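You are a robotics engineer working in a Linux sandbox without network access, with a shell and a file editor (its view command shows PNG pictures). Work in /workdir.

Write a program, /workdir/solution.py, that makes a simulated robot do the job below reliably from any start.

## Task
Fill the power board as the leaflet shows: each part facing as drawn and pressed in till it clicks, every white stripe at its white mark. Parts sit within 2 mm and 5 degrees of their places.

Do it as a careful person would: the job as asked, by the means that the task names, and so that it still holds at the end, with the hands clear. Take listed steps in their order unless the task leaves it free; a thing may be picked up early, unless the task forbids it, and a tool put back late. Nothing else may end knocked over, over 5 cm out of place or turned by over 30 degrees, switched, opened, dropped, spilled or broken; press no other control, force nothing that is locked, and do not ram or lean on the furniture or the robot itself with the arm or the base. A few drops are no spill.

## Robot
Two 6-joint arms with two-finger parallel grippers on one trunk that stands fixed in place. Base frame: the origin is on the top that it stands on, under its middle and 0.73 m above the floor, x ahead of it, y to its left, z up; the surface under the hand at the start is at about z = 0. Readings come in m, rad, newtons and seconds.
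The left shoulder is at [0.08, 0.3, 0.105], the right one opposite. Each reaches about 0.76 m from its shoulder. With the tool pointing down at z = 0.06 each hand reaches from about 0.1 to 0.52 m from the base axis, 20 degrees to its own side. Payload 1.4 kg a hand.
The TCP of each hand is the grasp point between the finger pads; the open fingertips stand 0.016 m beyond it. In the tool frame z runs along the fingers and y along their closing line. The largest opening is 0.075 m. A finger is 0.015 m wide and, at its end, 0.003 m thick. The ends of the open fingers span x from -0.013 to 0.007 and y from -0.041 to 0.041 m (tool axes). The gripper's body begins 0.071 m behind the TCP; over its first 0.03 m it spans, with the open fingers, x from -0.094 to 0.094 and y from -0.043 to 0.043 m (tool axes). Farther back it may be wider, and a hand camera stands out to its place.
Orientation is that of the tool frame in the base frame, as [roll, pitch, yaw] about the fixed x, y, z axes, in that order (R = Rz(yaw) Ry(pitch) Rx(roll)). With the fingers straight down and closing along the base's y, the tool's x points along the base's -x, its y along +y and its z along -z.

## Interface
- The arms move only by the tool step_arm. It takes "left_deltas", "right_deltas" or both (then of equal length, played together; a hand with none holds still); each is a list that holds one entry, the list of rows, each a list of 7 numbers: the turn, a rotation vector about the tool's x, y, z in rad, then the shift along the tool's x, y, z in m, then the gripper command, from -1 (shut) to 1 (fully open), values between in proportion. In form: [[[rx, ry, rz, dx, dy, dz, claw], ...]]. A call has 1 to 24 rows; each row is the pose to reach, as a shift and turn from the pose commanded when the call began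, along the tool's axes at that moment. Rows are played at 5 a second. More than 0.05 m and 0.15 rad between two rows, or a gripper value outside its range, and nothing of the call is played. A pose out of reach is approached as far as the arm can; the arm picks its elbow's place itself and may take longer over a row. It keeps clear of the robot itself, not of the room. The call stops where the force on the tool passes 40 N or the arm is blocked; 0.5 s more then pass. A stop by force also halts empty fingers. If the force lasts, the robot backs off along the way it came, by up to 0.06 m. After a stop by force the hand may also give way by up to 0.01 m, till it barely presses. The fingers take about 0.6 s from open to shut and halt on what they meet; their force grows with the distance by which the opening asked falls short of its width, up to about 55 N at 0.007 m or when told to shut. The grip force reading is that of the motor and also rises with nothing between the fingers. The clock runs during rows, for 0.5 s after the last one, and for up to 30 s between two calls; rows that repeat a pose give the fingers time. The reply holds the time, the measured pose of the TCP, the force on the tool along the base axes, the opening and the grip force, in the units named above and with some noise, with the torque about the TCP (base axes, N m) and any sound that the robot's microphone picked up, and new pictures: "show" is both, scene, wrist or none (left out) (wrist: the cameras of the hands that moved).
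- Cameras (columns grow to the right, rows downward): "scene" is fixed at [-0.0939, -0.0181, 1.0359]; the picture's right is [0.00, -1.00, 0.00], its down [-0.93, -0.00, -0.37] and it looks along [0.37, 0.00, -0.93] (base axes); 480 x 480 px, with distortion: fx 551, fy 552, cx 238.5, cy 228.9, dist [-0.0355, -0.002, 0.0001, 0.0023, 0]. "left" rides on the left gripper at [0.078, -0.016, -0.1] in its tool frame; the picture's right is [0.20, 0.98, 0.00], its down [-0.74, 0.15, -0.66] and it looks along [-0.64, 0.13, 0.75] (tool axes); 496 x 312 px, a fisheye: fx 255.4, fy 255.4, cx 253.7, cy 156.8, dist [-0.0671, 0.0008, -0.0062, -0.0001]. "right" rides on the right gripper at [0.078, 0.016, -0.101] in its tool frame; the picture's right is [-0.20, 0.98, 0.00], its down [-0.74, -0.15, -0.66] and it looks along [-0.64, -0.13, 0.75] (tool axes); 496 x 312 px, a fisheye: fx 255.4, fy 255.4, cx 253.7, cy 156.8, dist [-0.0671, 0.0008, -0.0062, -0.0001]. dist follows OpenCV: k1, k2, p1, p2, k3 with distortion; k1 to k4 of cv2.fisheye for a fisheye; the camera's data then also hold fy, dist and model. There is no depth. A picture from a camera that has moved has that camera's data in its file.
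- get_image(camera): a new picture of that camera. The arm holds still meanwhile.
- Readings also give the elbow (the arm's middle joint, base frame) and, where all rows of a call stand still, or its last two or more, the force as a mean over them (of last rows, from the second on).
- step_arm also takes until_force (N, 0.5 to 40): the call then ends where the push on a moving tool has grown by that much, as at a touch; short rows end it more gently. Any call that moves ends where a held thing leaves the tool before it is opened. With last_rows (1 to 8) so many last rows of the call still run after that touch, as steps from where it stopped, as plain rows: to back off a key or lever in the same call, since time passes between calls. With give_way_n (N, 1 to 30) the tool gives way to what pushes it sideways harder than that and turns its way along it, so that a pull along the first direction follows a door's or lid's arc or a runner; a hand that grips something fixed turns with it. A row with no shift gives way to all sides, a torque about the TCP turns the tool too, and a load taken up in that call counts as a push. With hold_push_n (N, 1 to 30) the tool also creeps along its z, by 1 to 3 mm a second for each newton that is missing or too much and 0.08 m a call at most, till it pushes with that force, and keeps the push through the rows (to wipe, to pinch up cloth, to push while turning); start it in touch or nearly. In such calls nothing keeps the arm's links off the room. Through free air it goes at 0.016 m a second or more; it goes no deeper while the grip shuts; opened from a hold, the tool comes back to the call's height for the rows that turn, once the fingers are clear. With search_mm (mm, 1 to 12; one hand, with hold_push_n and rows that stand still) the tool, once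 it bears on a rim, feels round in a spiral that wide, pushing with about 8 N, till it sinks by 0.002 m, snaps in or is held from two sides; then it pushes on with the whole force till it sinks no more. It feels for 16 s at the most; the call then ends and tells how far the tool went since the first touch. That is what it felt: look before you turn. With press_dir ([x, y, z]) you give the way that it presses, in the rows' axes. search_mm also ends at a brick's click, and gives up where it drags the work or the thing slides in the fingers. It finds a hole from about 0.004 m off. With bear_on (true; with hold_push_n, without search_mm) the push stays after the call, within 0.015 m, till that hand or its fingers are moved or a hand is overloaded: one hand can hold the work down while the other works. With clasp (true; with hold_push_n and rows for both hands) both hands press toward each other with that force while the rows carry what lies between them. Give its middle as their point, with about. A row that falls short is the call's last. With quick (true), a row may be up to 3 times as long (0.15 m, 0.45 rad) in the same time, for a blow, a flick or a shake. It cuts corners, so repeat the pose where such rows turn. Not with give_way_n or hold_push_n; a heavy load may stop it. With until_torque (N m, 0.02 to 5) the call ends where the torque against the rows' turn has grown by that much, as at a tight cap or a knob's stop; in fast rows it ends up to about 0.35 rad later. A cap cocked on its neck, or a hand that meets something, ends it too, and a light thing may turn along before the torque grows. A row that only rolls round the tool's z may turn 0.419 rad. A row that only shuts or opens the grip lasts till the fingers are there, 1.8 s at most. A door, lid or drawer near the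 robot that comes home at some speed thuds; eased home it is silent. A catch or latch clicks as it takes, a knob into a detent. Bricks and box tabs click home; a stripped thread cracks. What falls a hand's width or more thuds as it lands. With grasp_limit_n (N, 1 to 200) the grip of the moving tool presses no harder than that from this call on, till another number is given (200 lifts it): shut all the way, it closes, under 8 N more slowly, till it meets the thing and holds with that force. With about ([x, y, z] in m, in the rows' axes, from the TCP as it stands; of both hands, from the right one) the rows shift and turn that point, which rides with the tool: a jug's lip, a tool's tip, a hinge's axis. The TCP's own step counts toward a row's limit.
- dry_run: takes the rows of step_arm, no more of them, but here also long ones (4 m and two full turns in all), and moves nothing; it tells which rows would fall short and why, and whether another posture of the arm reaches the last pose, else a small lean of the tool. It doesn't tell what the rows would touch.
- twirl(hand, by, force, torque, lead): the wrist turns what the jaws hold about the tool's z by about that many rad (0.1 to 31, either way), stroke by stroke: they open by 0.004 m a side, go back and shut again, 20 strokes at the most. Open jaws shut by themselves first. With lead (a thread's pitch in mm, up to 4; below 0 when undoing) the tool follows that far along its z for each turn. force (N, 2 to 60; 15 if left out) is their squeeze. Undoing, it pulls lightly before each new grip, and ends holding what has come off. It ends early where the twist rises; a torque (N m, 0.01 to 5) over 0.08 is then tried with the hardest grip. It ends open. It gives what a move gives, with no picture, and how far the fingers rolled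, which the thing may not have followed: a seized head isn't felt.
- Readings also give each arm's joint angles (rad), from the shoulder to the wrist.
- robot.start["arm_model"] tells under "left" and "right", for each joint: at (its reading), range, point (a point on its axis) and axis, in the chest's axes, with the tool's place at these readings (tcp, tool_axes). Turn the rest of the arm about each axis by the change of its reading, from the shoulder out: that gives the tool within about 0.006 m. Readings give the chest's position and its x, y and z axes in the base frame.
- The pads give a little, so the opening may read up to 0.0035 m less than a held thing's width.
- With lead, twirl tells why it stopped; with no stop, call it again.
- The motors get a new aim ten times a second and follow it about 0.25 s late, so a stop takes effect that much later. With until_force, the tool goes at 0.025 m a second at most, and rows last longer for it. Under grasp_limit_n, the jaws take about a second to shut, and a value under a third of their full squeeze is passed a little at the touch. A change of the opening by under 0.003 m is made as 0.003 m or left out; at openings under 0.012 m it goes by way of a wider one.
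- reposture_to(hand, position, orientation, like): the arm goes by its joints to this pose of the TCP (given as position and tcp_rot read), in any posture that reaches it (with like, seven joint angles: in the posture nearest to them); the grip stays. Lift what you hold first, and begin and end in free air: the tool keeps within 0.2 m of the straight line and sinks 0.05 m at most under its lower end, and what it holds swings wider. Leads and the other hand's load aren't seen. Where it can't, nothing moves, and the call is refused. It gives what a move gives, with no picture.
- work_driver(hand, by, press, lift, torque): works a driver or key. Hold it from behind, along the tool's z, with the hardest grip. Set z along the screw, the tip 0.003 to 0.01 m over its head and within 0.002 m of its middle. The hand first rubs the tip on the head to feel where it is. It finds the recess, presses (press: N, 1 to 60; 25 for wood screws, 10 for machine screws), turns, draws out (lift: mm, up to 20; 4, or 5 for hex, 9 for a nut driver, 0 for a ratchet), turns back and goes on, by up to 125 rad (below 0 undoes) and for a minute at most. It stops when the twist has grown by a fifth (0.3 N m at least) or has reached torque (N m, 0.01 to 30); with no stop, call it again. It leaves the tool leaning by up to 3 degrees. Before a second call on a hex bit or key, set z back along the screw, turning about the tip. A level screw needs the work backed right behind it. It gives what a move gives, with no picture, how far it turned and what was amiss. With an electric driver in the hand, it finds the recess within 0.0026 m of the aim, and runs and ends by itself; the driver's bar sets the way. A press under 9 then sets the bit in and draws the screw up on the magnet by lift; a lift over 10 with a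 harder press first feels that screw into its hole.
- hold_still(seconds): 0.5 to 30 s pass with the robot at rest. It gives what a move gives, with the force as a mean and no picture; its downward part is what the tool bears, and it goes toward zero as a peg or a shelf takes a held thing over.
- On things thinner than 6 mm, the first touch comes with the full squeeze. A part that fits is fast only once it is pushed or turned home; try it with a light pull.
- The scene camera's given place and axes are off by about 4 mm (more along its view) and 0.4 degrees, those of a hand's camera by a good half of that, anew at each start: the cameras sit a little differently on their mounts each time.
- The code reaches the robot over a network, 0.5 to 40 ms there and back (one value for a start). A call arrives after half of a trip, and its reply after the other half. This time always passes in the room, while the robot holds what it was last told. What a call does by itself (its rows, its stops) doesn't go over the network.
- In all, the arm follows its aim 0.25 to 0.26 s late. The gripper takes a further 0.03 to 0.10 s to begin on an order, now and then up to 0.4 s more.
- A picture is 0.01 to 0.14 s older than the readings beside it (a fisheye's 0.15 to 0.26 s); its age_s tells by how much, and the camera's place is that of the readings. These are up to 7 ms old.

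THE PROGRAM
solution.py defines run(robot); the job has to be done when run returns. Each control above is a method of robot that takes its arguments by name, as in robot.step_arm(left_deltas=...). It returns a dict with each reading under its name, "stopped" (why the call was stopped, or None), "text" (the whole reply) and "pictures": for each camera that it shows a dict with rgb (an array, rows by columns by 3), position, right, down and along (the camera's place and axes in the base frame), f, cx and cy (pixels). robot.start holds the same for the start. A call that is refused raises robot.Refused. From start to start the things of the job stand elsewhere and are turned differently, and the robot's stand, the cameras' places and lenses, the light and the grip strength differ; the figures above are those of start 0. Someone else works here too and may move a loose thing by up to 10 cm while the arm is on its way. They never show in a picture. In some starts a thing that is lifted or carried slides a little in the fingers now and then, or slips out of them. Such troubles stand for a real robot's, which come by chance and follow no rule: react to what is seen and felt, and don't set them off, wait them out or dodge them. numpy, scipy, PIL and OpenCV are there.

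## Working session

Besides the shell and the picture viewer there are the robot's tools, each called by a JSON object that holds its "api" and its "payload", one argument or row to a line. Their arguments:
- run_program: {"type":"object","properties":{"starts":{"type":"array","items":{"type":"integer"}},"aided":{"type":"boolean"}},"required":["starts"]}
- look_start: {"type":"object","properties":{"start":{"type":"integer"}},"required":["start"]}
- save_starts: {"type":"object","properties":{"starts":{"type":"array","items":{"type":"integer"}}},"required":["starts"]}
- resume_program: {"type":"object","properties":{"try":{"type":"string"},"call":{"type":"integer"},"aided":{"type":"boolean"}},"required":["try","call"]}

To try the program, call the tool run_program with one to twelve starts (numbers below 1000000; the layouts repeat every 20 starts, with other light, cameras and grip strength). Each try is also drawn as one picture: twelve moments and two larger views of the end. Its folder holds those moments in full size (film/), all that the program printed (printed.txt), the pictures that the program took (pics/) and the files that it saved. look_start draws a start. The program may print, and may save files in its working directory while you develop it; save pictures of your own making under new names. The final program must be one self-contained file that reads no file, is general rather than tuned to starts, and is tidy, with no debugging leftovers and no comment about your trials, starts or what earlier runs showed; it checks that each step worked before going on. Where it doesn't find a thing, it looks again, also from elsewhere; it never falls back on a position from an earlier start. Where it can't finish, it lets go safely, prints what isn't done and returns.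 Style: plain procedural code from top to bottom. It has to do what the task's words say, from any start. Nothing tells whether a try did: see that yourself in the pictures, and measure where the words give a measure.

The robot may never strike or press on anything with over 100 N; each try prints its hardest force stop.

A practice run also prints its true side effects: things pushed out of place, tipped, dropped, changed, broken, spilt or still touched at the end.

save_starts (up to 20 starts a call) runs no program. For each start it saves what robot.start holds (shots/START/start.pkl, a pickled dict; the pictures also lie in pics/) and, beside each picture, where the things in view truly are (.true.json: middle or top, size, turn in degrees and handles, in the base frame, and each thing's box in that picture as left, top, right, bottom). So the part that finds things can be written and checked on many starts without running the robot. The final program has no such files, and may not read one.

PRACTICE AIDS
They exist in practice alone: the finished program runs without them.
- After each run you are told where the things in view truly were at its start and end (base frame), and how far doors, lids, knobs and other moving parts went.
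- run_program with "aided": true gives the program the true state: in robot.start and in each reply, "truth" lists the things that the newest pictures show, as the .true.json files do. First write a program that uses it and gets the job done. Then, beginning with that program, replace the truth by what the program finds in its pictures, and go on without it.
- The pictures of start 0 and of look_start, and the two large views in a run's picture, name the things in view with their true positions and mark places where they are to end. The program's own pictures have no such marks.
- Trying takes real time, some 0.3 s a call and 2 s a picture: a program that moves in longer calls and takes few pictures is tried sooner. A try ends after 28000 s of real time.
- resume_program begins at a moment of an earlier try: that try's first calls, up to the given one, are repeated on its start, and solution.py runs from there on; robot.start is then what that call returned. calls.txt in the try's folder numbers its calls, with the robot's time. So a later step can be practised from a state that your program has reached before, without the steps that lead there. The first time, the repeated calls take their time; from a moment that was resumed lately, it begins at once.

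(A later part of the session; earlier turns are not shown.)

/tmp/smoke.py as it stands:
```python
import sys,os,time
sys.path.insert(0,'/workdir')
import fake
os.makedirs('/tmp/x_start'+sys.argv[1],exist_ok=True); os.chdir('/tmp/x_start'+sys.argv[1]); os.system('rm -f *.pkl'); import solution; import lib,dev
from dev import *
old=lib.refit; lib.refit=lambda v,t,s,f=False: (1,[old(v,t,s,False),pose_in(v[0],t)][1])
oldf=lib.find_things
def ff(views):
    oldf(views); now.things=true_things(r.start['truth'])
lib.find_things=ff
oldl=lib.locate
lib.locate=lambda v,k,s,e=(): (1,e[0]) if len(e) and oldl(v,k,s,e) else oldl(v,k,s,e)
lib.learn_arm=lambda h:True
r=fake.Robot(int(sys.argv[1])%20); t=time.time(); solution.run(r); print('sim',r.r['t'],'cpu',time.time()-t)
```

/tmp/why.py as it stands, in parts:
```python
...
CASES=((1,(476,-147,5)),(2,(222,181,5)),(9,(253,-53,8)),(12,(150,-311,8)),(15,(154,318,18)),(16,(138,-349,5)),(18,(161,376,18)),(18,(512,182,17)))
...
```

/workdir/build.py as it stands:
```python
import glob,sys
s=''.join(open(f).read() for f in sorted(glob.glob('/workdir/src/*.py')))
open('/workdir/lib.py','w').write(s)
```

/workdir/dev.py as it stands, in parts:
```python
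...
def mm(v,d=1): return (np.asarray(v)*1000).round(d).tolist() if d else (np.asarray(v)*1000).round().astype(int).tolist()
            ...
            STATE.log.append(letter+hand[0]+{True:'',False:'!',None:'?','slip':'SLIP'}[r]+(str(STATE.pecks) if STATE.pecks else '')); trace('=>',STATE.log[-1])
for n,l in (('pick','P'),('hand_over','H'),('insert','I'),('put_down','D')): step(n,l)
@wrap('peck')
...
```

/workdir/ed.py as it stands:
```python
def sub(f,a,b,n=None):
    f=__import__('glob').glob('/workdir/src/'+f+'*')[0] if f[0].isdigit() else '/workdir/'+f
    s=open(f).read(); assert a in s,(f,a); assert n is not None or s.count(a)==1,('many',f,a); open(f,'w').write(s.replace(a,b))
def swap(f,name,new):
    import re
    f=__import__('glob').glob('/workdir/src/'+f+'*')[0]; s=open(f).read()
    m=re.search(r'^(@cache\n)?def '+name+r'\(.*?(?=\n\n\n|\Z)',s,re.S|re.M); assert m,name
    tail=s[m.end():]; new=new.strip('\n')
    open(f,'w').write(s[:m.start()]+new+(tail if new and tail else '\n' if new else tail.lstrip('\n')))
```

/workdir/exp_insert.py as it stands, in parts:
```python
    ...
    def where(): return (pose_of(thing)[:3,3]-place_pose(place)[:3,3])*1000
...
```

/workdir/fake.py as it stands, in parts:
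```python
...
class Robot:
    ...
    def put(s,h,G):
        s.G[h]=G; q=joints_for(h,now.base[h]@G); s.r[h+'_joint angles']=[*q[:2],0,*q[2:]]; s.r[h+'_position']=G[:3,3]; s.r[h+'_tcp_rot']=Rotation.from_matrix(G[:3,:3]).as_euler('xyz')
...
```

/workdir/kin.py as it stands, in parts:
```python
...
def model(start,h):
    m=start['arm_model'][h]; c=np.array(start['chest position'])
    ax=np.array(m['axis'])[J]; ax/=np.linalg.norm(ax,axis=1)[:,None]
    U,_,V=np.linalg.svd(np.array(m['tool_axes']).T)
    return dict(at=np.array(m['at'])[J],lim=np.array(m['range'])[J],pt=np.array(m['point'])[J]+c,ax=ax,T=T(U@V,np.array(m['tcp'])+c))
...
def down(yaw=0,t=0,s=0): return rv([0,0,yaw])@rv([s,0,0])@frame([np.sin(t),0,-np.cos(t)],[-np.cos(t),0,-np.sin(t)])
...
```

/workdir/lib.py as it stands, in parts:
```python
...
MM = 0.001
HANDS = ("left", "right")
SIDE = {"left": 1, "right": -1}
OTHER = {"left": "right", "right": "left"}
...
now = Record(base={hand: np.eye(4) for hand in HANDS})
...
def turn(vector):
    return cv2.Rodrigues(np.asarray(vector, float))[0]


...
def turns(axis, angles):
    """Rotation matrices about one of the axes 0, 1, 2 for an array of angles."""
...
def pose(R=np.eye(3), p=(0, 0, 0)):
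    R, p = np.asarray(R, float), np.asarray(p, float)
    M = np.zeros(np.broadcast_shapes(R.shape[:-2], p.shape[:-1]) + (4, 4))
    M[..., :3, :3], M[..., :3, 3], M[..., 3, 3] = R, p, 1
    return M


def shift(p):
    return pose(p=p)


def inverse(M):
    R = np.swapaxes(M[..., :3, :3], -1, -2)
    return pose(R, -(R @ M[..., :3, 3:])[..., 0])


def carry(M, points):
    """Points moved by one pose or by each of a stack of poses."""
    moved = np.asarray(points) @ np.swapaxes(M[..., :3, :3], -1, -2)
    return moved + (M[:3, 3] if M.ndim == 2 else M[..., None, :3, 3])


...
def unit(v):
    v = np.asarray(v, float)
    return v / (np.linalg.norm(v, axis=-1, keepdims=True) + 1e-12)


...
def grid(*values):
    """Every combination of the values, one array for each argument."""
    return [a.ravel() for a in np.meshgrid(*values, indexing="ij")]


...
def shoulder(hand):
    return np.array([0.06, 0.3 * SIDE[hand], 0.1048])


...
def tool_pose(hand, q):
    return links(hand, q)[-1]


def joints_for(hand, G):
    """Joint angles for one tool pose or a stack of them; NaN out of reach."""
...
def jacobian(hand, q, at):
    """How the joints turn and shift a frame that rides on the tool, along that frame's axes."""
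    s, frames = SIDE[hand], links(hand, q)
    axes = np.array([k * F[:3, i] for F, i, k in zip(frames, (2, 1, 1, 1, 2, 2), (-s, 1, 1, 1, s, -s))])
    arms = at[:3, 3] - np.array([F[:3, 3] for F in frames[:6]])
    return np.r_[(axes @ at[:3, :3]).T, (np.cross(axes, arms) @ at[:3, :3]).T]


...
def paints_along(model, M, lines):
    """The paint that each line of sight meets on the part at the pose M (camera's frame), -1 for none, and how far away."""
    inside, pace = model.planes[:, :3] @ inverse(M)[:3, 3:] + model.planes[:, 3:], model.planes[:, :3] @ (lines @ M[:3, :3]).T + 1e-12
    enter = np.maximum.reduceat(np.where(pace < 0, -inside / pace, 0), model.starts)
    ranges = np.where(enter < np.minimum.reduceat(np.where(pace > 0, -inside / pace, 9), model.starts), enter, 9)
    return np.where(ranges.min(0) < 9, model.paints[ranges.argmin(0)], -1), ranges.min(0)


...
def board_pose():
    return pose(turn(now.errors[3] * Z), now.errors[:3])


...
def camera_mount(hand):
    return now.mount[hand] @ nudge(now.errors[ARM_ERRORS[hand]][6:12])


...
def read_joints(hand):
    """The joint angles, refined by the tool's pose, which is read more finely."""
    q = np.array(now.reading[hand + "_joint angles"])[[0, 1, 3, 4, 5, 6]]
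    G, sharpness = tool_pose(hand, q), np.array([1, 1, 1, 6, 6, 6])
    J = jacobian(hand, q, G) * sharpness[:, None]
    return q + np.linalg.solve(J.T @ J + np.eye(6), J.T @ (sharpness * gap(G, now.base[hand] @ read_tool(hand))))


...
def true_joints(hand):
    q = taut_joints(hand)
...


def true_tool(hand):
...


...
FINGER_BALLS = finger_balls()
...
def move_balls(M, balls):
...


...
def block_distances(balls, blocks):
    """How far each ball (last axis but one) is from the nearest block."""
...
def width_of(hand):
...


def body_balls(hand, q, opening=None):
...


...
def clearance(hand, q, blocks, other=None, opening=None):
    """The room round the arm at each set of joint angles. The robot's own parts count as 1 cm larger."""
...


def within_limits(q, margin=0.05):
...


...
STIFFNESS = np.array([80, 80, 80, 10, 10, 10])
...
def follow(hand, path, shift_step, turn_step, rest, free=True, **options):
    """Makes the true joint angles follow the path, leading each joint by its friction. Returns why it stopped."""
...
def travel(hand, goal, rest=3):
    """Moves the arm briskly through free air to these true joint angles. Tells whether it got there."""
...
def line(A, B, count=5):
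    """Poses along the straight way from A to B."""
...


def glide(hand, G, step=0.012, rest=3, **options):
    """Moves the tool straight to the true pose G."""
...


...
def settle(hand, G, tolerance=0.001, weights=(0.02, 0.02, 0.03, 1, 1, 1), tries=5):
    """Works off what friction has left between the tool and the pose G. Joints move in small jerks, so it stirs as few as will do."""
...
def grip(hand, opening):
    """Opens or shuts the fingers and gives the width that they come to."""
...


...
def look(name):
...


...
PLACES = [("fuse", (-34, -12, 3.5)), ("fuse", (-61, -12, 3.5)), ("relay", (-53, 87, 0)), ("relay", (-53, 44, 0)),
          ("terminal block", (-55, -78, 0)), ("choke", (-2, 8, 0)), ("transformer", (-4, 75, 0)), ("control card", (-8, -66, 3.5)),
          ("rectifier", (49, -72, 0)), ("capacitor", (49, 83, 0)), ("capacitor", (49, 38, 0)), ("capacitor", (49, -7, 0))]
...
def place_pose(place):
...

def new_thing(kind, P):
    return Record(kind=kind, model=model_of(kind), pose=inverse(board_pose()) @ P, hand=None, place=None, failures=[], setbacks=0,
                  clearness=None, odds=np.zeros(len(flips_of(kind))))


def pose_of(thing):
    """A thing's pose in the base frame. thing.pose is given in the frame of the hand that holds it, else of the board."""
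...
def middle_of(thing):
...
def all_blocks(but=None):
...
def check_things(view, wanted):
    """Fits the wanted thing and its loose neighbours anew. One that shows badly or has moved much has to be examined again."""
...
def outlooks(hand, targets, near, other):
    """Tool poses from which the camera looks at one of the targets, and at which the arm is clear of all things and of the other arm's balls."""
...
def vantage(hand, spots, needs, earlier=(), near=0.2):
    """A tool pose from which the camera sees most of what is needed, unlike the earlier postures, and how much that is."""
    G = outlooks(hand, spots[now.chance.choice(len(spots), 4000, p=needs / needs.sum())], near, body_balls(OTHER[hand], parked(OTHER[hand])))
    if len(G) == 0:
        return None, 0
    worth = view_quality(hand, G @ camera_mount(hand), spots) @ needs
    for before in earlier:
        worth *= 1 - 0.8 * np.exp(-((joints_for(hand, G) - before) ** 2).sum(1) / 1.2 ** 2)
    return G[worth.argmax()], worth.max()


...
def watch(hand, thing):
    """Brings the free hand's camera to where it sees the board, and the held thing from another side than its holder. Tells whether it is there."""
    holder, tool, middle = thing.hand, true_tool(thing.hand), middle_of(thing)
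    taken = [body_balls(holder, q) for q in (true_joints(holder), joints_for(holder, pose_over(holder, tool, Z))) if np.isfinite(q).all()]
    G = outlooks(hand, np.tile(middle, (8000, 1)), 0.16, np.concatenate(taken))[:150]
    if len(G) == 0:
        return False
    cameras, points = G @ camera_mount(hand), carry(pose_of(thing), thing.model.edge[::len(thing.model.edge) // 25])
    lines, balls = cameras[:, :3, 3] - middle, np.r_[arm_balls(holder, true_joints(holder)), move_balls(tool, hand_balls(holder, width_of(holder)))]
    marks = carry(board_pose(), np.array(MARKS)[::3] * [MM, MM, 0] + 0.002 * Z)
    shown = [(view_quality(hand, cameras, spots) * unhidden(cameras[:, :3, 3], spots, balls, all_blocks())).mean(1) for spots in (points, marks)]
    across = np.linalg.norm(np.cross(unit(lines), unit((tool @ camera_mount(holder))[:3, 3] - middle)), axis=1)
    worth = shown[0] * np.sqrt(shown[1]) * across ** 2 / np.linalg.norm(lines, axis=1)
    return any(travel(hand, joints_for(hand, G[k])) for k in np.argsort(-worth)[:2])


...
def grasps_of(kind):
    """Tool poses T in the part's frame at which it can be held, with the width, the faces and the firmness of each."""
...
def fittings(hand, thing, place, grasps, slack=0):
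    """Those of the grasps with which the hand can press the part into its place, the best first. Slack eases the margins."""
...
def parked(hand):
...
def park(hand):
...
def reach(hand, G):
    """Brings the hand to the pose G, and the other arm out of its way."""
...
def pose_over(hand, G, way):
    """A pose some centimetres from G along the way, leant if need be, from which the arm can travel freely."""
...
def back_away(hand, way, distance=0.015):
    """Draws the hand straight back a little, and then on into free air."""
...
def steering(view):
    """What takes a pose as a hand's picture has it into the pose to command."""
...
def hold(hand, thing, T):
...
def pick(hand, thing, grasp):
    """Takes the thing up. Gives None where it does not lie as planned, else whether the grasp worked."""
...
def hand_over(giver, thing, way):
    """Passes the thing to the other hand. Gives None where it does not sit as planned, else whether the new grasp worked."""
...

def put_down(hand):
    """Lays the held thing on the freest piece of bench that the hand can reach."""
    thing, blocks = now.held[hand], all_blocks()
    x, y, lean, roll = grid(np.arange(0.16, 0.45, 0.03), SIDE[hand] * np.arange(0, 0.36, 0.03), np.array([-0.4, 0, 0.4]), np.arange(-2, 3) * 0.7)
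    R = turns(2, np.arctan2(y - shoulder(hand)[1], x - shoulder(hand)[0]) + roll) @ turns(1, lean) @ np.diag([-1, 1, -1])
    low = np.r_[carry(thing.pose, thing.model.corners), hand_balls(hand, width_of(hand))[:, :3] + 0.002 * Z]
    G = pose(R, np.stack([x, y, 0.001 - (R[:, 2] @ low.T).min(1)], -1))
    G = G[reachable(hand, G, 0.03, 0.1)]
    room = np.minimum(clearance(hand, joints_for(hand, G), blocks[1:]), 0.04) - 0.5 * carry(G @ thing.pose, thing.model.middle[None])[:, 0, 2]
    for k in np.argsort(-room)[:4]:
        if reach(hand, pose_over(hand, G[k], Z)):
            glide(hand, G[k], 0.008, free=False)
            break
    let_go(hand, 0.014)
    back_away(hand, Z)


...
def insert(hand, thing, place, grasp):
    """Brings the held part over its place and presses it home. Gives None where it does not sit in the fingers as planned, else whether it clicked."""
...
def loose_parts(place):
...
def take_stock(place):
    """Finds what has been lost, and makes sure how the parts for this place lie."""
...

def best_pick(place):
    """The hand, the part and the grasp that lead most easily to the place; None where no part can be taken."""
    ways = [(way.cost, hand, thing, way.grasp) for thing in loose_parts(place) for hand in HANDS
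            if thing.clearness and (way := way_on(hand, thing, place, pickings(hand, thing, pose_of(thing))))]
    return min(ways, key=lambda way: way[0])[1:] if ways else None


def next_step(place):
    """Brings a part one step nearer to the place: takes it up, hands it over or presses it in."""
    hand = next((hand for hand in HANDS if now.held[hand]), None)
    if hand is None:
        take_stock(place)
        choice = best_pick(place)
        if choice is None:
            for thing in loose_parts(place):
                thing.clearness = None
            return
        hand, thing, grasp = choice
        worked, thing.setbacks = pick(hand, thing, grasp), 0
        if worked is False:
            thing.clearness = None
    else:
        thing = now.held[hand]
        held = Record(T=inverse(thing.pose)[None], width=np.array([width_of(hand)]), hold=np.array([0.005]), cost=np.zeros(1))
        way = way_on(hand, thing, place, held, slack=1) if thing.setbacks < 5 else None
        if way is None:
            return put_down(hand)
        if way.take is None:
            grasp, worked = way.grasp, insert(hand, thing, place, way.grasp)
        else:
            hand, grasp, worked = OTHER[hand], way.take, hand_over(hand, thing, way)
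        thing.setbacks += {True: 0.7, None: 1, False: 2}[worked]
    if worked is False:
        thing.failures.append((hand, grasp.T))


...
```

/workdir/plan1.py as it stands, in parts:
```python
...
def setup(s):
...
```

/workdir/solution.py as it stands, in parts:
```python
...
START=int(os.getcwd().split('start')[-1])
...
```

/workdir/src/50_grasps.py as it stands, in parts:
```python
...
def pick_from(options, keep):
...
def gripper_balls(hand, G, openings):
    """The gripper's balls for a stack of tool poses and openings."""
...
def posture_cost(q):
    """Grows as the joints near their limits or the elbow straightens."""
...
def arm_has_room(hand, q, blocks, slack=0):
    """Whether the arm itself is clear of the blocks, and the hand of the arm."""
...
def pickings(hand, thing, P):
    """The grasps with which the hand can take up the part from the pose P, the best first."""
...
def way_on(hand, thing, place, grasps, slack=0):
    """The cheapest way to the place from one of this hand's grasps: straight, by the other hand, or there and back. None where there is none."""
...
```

```bash
cd /workdir && cat ed.py && cat > /tmp/e.py <<'EOF'
from ed import *
open('src/50_grasps.py','a').write('''

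def drag_ways(thing):
    """The shifts along the bench that a part has room for, first those after which it is easiest to take up."""
    P, blocks, ways = pose_of(thing), all_blocks(but=thing)[1:], []
    axis = P[:3, {"fuse": 1, "capacitor": 2}.get(thing.kind, 0)]
    rolls = thing.kind in ("fuse", "capacitor") and abs(axis[2]) < 0.5
    headings = np.arctan2(axis[1], axis[0]) + (np.add(*grid((0, np.pi), (-0.25, 0, 0.25))) if rolls else np.arange(12) * np.pi / 6)
    for heading, length in zip(*grid(headings, (0.03, 0.06))):
        way = length * turn(heading * Z)[:, 0]
        points = carry(shift(np.linspace(0, 1, 7)[:, None] * way) @ P, thing.model.edge[::3])
        room = block_distances(np.insert(points, 3, 0, -1), blocks).min(1)
        if room.min() > min(room[0], 0) - 0.002:
            ease = sum(np.exp(-pickings(hand, thing, shift(way) @ P).cost / 4).sum() for hand in HANDS)
            ways.append((np.log(1 + ease) - 15 * length + now.chance.normal(0, 0.3), way))
    return [way for _, way in sorted(ways, key=lambda pair: -pair[0])]


def best_drag(thing):
    """The hand, its pose with the shut fingertips on top of the part, and the shift that draws it into the open; None where there is none."""
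    above, blocks, count = middle_of(thing) + 0.1 * Z, all_blocks(but=thing), 600
    top = above - Z * paints_along(thing.model, shift(-above) @ pose_of(thing), unit(np.stack(grid((-3, 0, 3), (-3, 0, 3), [-100]), -1)))[1].min()
    R = turns(0, now.chance.uniform(-0.7, 0.7, count)) @ turns(1, now.chance.uniform(-0.7, 0.7, count)) @ np.diag([-1, 1, -1]) @ turns(2, now.chance.uniform(0, 7, count))
    tips = move_balls(pose(R), FINGER_BALLS[:3] * [1, 0, 1, 1])
    G = pose(R, top - tips[:, :, :3].mean(1) * [1, 1, 0] - (tips[..., 2] - tips[..., 3]).min(1)[:, None] * Z)
    for way in drag_ways(thing):
        for hand in sorted(HANDS, key=lambda hand: -SIDE[hand] * top[1]):
            cost = (np.arccos(-G[:, 2, 2]) / 0.3) ** 2
            for stage in (shift(0.02 * Z) @ G, G, shift(way / 2) @ G, shift(way) @ G):
                q, room = joints_for(hand, stage), block_distances(gripper_balls(hand, stage, np.zeros(count)), blocks).min(1)
                free = within_limits(q) & arm_has_room(hand, q, blocks) & (room > 0.001)
                cost = np.where(free, cost + posture_cost(q) / 3 + np.clip(1 - room / 0.01, 0, 1) * 3, np.inf)
            if np.isfinite(cost.min()):
                return hand, G[cost.argmin()], way
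    return None
''')
sub('60','''def put_down(hand):''','''def drag(hand, thing, G, way):
    """Sets the shut fingertips on the part at the pose G and draws it along the way."""
    planned = middle_of(thing)
    park(OTHER[hand])
    grip(hand, 0)
    if reach(hand, pose_over(hand, G, Z)):
        view = look(hand)
        check_things(view, thing)
        G = steering(view) @ shift(middle_of(thing) - planned) @ G
        glide(hand, shift(0.005 * Z) @ G)
        settle(hand, shift(0.005 * Z) @ G, 0.0015)
        J = jacobian(hand, true_joints(hand), shift(G[:3, 3] + 0.016 * G[:3, 2]))[3:]
        sunk, stroke = (shift(J / STIFFNESS @ J.T @ force + travelled - 0.002 * Z) @ G for force, travelled in ((-4 * Z, 0), (2 * unit(way) - 4 * Z, way)))
        path = joints_for(hand, np.r_[[sunk], line(sunk, stroke)])
        if np.isfinite(path).all():
            follow(hand, path, 0.004, 0.07, 2, free=False)
            thing.pose = inverse(board_pose()) @ shift((true_tool(hand) - G)[:3, 3] * [1, 1, 0]) @ pose_of(thing)
        back_away(hand, Z)
    grip(hand, 0.03)


def put_down(hand):''')
swap('70','best_pick','''def best_pick(things, place):
    """The hand, the part and the grasp that lead most easily to the place, else any that takes a part up; None where there is none."""
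    options = [(hand, thing, pickings(hand, thing, pose_of(thing))) for thing in things for hand in HANDS]
    ways = [(way.cost, hand, thing, way.grasp) for hand, thing, grasps in options if (way := way_on(hand, thing, place, grasps))]
    ways = ways or [(grasps.cost[0], hand, thing, pick_from(grasps, 0)) for hand, thing, grasps in options if len(grasps.T)]
    return min(ways, key=lambda way: way[0])[1:] if ways else None


def take_up(place):
    """Takes up a part for the place. Where none can be gripped, it draws one into the open."""
    take_stock(place)
    things = [thing for thing in loose_parts(place) if thing.clearness]
    choice = best_pick([thing for thing in things if thing.fumbles < 3], place)
    if choice:
        hand, thing, grasp = choice
        worked = pick(hand, thing, grasp)
        thing.setbacks, thing.fumbles = 0, {True: 0, None: thing.fumbles + 0.6, False: thing.fumbles + 1}[worked]
        if worked is False:
            thing.clearness = None
            thing.failures.append((hand, grasp.T))
    elif things:
        thing = things[now.chance.integers(len(things))]
        if choice := best_drag(thing):
            drag(choice[0], thing, *choice[1:])
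        thing.clearness, thing.fumbles = None, 0


def bring_on(hand, place):
    """Presses the held part in or hands it over. Where neither will do, it lays the part down."""
    thing = now.held[hand]
    held = Record(T=inverse(thing.pose)[None], width=np.array([width_of(hand)]), hold=np.array([0.005]), cost=np.zeros(1))
    way = way_on(hand, thing, place, held, slack=1) if thing.setbacks < 5 else None
    if way is None:
        return put_down(hand)
    if way.take is None:
        grasp, worked = way.grasp, insert(hand, thing, place, way.grasp)
    else:
        hand, grasp, worked = OTHER[hand], way.take, hand_over(hand, thing, way)
    thing.setbacks += {True: 0.7, None: 1, False: 2}[worked]
    if worked is False:
        thing.failures.append((hand, grasp.T))
''')
swap('70','next_step','''def next_step(place):
    holders = [hand for hand in HANDS if now.held[hand]]
    if holders:
        bring_on(holders[0], place)
    else:
        take_up(place)
''')
sub('40','failures=[], setbacks=0,','failures=[], setbacks=0, fumbles=0,')
EOF
PYTHONPATH=. python /tmp/e.py && python build.py && cat > /tmp/dr.py <<'EOF'
from plan1 import *
from why import CASES
for s,p in CASES:
    setup(s); thing=min(now.things,key=lambda t:np.linalg.norm(middle_of(t)-np.array(p)*MM)); t=time.process_time(); c=best_drag(thing); t=time.process_time()-t
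    if not c: print(s,thing.kind,None,len(drag_ways(thing))); continue
    h,G,w=c; thing.pose=inverse(board_pose())@shift(w)@pose_of(thing); place=[k for k,_ in PLACES].index(thing.kind)
    print(s,thing.kind,h,mm(G[:3,3],0),G[:3,2].round(2),mm(w,0),f'cpu{t:.1f}',[(w:=way_on(h,thing,place,pickings(h,thing,pose_of(thing)))) and round(w.cost) for h in HANDS])
EOF
PYTHONPATH=.:/tmp:$PYTHONPATH python /tmp/dr.py
```

```text
def sub(f,a,b,n=None):
    f=__import__('glob').glob('/workdir/src/'+f+'*')[0] if f[0].isdigit() else '/workdir/'+f
    s=open(f).read(); assert a in s,(f,a); assert n is not None or s.count(a)==1,('many',f,a); open(f,'w').write(s.replace(a,b))
def swap(f,name,new):
    import re
    f=__import__('glob').glob('/workdir/src/'+f+'*')[0]; s=open(f).read()
    m=re.search(r'^(@cache\n)?def '+name+r'\(.*?(?=\n\n\n|\Z)',s,re.S|re.M); assert m,name
    tail=s[m.end():]; new=new.strip('\n')
    open(f,'w').write(s[:m.start()]+new+(tail if new and tail else '\n' if new else tail.lstrip('\n')))
1 fuse right [471, -146, 27] [-0.    0.1  -0.99] [-20, -22, 0] cpu1.9 [None, None]
2 fuse left [214, 180, 26] [ 0.14  0.02 -0.99] [-60, -2, 0] cpu2.3 [5, 6]
9 choke right [247, -50, 30] [ 0.06 -0.03 -1.  ] [-25, 17, 0] cpu3.4 [6, 6]
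12 terminal block right [149, -305, 32] [-0.18 -0.15 -0.97] [51, 31, 0] cpu6.8 [22, 12]
15 capacitor left [153, 323, 52] [-0.1 -0.  -1. ] [56, 22, 0] cpu1.6 [None, None]
16 fuse right [141, -347, 28] [-0.15  0.24 -0.96] [56, -22, 0] cpu1.6 [None, 4]
18 capacitor left [155, 379, 51] [ 0.06 -0.03 -1.  ] [6, 29, 0] cpu3.7 [15, None]
18 capacitor left [510, 188, 50] [ 0.07 -0.03 -1.  ] [-10, 28, 0] cpu1.3 [11, None]
```

```bash
cd /workdir && python - <<'EOF'
s=open('dev.py').read()
s=s.replace("('put_down','D'))","('put_down','D'),('drag','G'))")
open('dev.py','w').write(s)
s=open('solution.py').read()
import re
s=re.sub(r"ORDER=.*","ORDER={1:[0,1,7],2:[0,1,8],9:[5,4,6],12:[0,1,4],15:[9,10,11],16:[0,1,6],18:[9,10,11],3:[0,1,2,3]}[START%20]",s).replace("+220","+300")
open('solution.py','w').write(s)
EOF
sed -i 's/^lib.learn_arm.*/lib.learn_arm=lambda h:True/' /tmp/smoke.py; (python /tmp/smoke.py 2 2>&1 | tail -8) & (python /tmp/smoke.py 9 2>&1 | tail -8); wait
```

```text
True S12+14 [-8.0, -2.0, 0.0] 55.5
5 cho E1.0 Gr? E1.0(42/2) Pr Hr 7N Il2 93s 
4 ter E1.0 Pr Hr nowatch 0N Il1 67s 
6 tra E1.0 Pr Hr nowatch 0N Il1 65s 
t283 cpu35 mem240
sim 283.20000000000016 cpu 38.00526142120361
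True S12+14 [4.0, -0.0, 0.0] 51.4
0 fus E1.0 E1.0 Pr top Ir!1 E1.0(152/78) Gl? E1.0(77/0) Pl Hl top 7N Ir1 150s 
1 fus lose-fus E0.0(152/78) S4+14 E1.0 E1.0 Pr top 12N Ir1 102s 
8 rec E1.0 Pr Hr 0N Il1 62s 
t370 cpu57 mem309
sim 370.30000000000024 cpu 50.50780701637268
```

```bash
cd /workdir && grep -h -B3 " watch" /tmp/x_start9/trace.txt | cut -c1-200; grep -h " watch" /tmp/x_start2/trace.txt /tmp/x_start0/trace.txt
```

```text
  fit#10 choke s-0.61 t[-0.0,0.0,-0.0] d[0.0,0.0,-0.0]  true[-95,-63,-78]y-4t95
    128.49999999999997 follow/glide   l p[339.6,7.2,73.7] e[0,0,0,0,0,0] f[0.7,-0.3,0.2] w12.0
    131.39999999999998 follow/travel   r p[227.5,-1.3,121.6] e[0,0,0,0,0,0] f[-1.0,0.7,0.0] w43.0
 watch True [-237,19,90] angle 64.3 cpu0.3
--
  view#40 left m0 hold_look/insert
  fit#22 termi s-0.67 t[0.0,0.0,-0.0] d[0.0,-0.0,0.0]  true[-203,-18,-82]y96t90
    205.60000000000005 follow/glide   l p[285.7,-76.8,60.2] e[0,0,0,0,0,0] f[0.7,-0.3,0.2] w16.0
 watch False [-81,-295,201] angle 98.0 cpu0.1
--
  view#52 left m0 hold_look/insert
  fit#37 trans s-0.67 t[0.0,0.0,-0.0] d[0.0,-0.0,-0.0]  true[139,-251,-84]y-99t92
    269.2000000000001 follow/glide   l p[336.8,74.2,67.1] e[0,0,0,0,0,0] f[0.7,-0.3,0.2] w30.0
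 watch False [-132,-447,195] angle 99.0 cpu0.1
 watch True [-76,226,73] angle 59.4 cpu0.1
 watch True [-123,183,114] angle 42.6 cpu0.1
 watch True [-165,161,105] angle 39.1 cpu0.1
 watch True [-144,-187,98] angle 43.3 cpu0.1
 watch False [-107,379,199] angle 52.5 cpu0.1
 watch True [-114,-220,34] angle 59.7 cpu0.1
 watch True [-118,-207,53] angle 53.1 cpu0.1
 watch True [-229,14,106] angle 48.5 cpu0.2
 watch True [-231,51,78] angle 58.8 cpu0.1
```

```bash
cd /workdir && cat > /tmp/wt.py <<'EOF'
from plan1 import *
import sys
for s in (9,0,1,18,2):
    setup(s); now.things=[t for t in now.things if t.kind not in GRIPS]; out=[]
    for place,(kind,_) in enumerate(PLACES):
        th=new_thing(kind,place_pose(place)); now.things.append(th)
        F=[(f.cost[0],h,pick_from(f,0)) for h in HANDS if len((f:=fittings(h,th,place,grasps_of(kind))).T)]
        c,h,g=min(F,key=lambda x:x[0]); o=OTHER[h]
        r=now.robot; r.put(o,inverse(now.base[o])@tool_pose(o,parked(o))); r.put(h,inverse(now.base[h])@shift(.012*Z)@g.G); r.r[h+'_width']=float(g.width); now.reading=dict(r.r); hold(h,th,g.T); now.sure=dict.fromkeys(HANDS,True); now.aim={k:read_joints(k) for k in HANDS}
        n=[]; old=lib.outlooks
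        def ol(*a): G=old(*a); n.append(len(G)); return G
        lib.outlooks=ol; ok=lib.watch(o,th); lib.outlooks=old
        c=(true_tool(o)@camera_mount(o))[:3,3]-middle_of(th); d=(true_tool(h)@camera_mount(h))[:3,3]-middle_of(th)
        out.append(f"{kind[:3]}{h[0]}:{n[0]}{'' if ok else 'X'}"+(f"/{np.linalg.norm(c)*100:.0f}/{np.degrees(np.arccos(unit(c)@unit(d))):.0f}" if ok else ''))
        now.held[h]=None; th.hand=None; th.place=place; th.pose=inverse(board_pose())@place_pose(place)
    print(s,*out)
EOF
PYTHONPATH=.:$PYTHONPATH python /tmp/wt.py
```

```text
9 fusl:4/25/60 fusl:0X rell:0X rell:1X terr:0X chol:3/25/73 tral:1/26/59 conr:7/25/51 recr:5/25/67 capl:4/25/44 capl:0X capr:6/25/35
0 fusl:3/25/59 fusl:0X rell:0X rell:1X terr:0X chol:3/25/72 tral:1/26/58 conr:7/25/50 recr:5/25/66 capl:7/25/44 capl:0X capr:6/25/36
1 fusr:10/24/56 fusr:8/25/50 relr:0X relr:0X terr:4/25/66 chor:18/25/70 trar:2/26/82 conr:6/23/59 recr:10/25/45 capr:3/25/51 capr:0X capr:14/26/47
18 fusl:6/25/56 fusl:5/25/64 rell:6/24/61 rell:13/25/39 terl:0X chol:12/25/66 tral:0X conl:6/24/64 recl:7/25/49 capl:14/25/52 capl:0X capl:0X
2 fusl:3/25/52 fusl:0X rell:0X rell:0X terl:0X chol:0X tral:0X conl:2/26/44 recr:5/25/51 capl:6/25/65 capl:0X capl:0X
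```

```bash
cd /workdir && cat > /tmp/e.py <<'EOF'
from ed import *
swap('45','outlooks','''def outlooks(hand, targets, lines, other):
    """Tool poses at which one of the lines in the camera's frame ends at its target, and the arm is clear of all things and of the other arm's balls."""
    count, chance, mount = len(targets), now.chance, camera_mount(hand)
    R = turns(2, np.arctan2(targets[:, 1] - shoulder(hand)[1], targets[:, 0] - shoulder(hand)[0]) + chance.uniform(-0.5, 0.5, count)) \\
        @ turns(0, chance.uniform(-0.8, 0.8, count)) @ turns(1, chance.uniform(-1, 0.8, count)) @ np.diag([-1, 1, -1]) @ turns(2, chance.uniform(-1.9, 1.9, count))
    G = pose(R, targets - (R @ carry(mount, lines)[..., None])[..., 0])
    G = G[within_limits(joints_for(hand, G), 0.1)][:count // 10]
    return G[clearance(hand, joints_for(hand, G), all_blocks(), other) > 0.024] if len(G) else G
''')
sub('45','''    G = outlooks(hand, spots[now.chance.choice(len(spots), 4000, p=needs / needs.sum())], near, body_balls(OTHER[hand], parked(OTHER[hand])))''',
'''    lines = unit([0, -0.3, 1]) * now.chance.uniform(near, 1.6 * near, (4000, 1))
    G = outlooks(hand, spots[now.chance.choice(len(spots), len(lines), p=needs / needs.sum())], lines, body_balls(OTHER[hand], parked(OTHER[hand])))''')
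sub('45','''    G = outlooks(hand, np.tile(middle, (8000, 1)), 0.16, np.concatenate(taken))[:150]''',
'''    lines = unit(now.chance.uniform([-0.7, -0.5, 1], [0.7, -0.1, 1], (30000, 3))) * now.chance.uniform(0.16, 0.3, (30000, 1))
    G = outlooks(hand, np.tile(middle, (len(lines), 1)), lines, np.concatenate(taken))[:200]''')
sub('45','''    lines, balls = cameras[:, :3, 3] - middle, np.r_''','''    eyes, balls = cameras[:, :3, 3] - middle, np.r_''')
sub('45','np.cross(unit(lines), unit((tool','np.cross(unit(eyes), unit((tool')
sub('45','''across ** 2 / np.linalg.norm(lines, axis=1)
    return any(travel(hand, joints_for(hand, G[k])) for k in np.argsort(-worth)[:2])''','''across ** 2 / np.linalg.norm(eyes, axis=1)
    return any(travel(hand, joints_for(hand, G[k])) for k in np.argsort(-worth)[:3] if worth[k] > 0)''')
EOF
PYTHONPATH=. python /tmp/e.py && python build.py && time PYTHONPATH=.:$PYTHONPATH python /tmp/wt.py
```

```text
9 fusl:165/25/28 fusl:153/24/31 rell:71/27/68 rell:61/24/62 terr:162/25/91 chol:237/25/96 tral:133/24/84 conr:300/23/28 recr:185/25/27 capl:199/25/30 capl:57/30/92 capr:285/23/35
0 fusl:165/22/25 fusl:157/24/30 rell:66/27/68 rell:62/24/63 terr:157/25/92 chol:244/25/96 tral:131/24/84 conr:300/23/28 recr:182/25/26 capl:202/24/47 capl:56/30/92 capr:284/23/33
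1 fusr:350/23/36 fusr:360/23/40 relr:56/28/95 relr:70/21/88 terr:228/28/51 chor:342/24/28 trar:133/22/74 conr:379/26/44 recr:301/27/37 capr:308/22/45 capr:174/25/77 capr:344/25/55
18 fusl:329/22/41 fusl:323/24/34 rell:208/26/45 rell:348/25/64 terl:66/22/74 chol:364/24/32 tral:139/28/94 conl:288/23/33 recl:273/23/33 capl:304/27/36 capl:93/27/100 capl:120/27/95
2 fusl:188/21/31 fusl:169/24/43 rell:25/28/85 rell:30/20/50 terl:17/27/68 chol:50/20/75 tral:46/28/94 conl:133/21/25 recr:173/23/26 capl:248/25/35 capl:60/29/92 capl:61/28/90
real	1m1.299s
user	1m9.995s
sys	0m7.045s
```

```bash
cd /workdir && sed -i 's/across \*\* 2 \/ np.linalg.norm(eyes/across ** 3 \/ np.linalg.norm(eyes/' src/45_looking.py && python build.py && python /tmp/smoke.py 16 2>&1 | tail -8
```

```text
True S12+12-pin-gre S10+12-pin-gre [-10.0, 10.0, 0.0] 103.80000000000001
0 fus E1.0 E1.0 Pr top 0N Ir1 51s 
1 fus Gr? E1.0(78/41) Pr top 0N Ir1 68s 
6 tra E1.0 Pr Hr 7N Il2 69s 
t297 cpu35 mem410
sim 297.10000000000014 cpu 30.77556276321411
```

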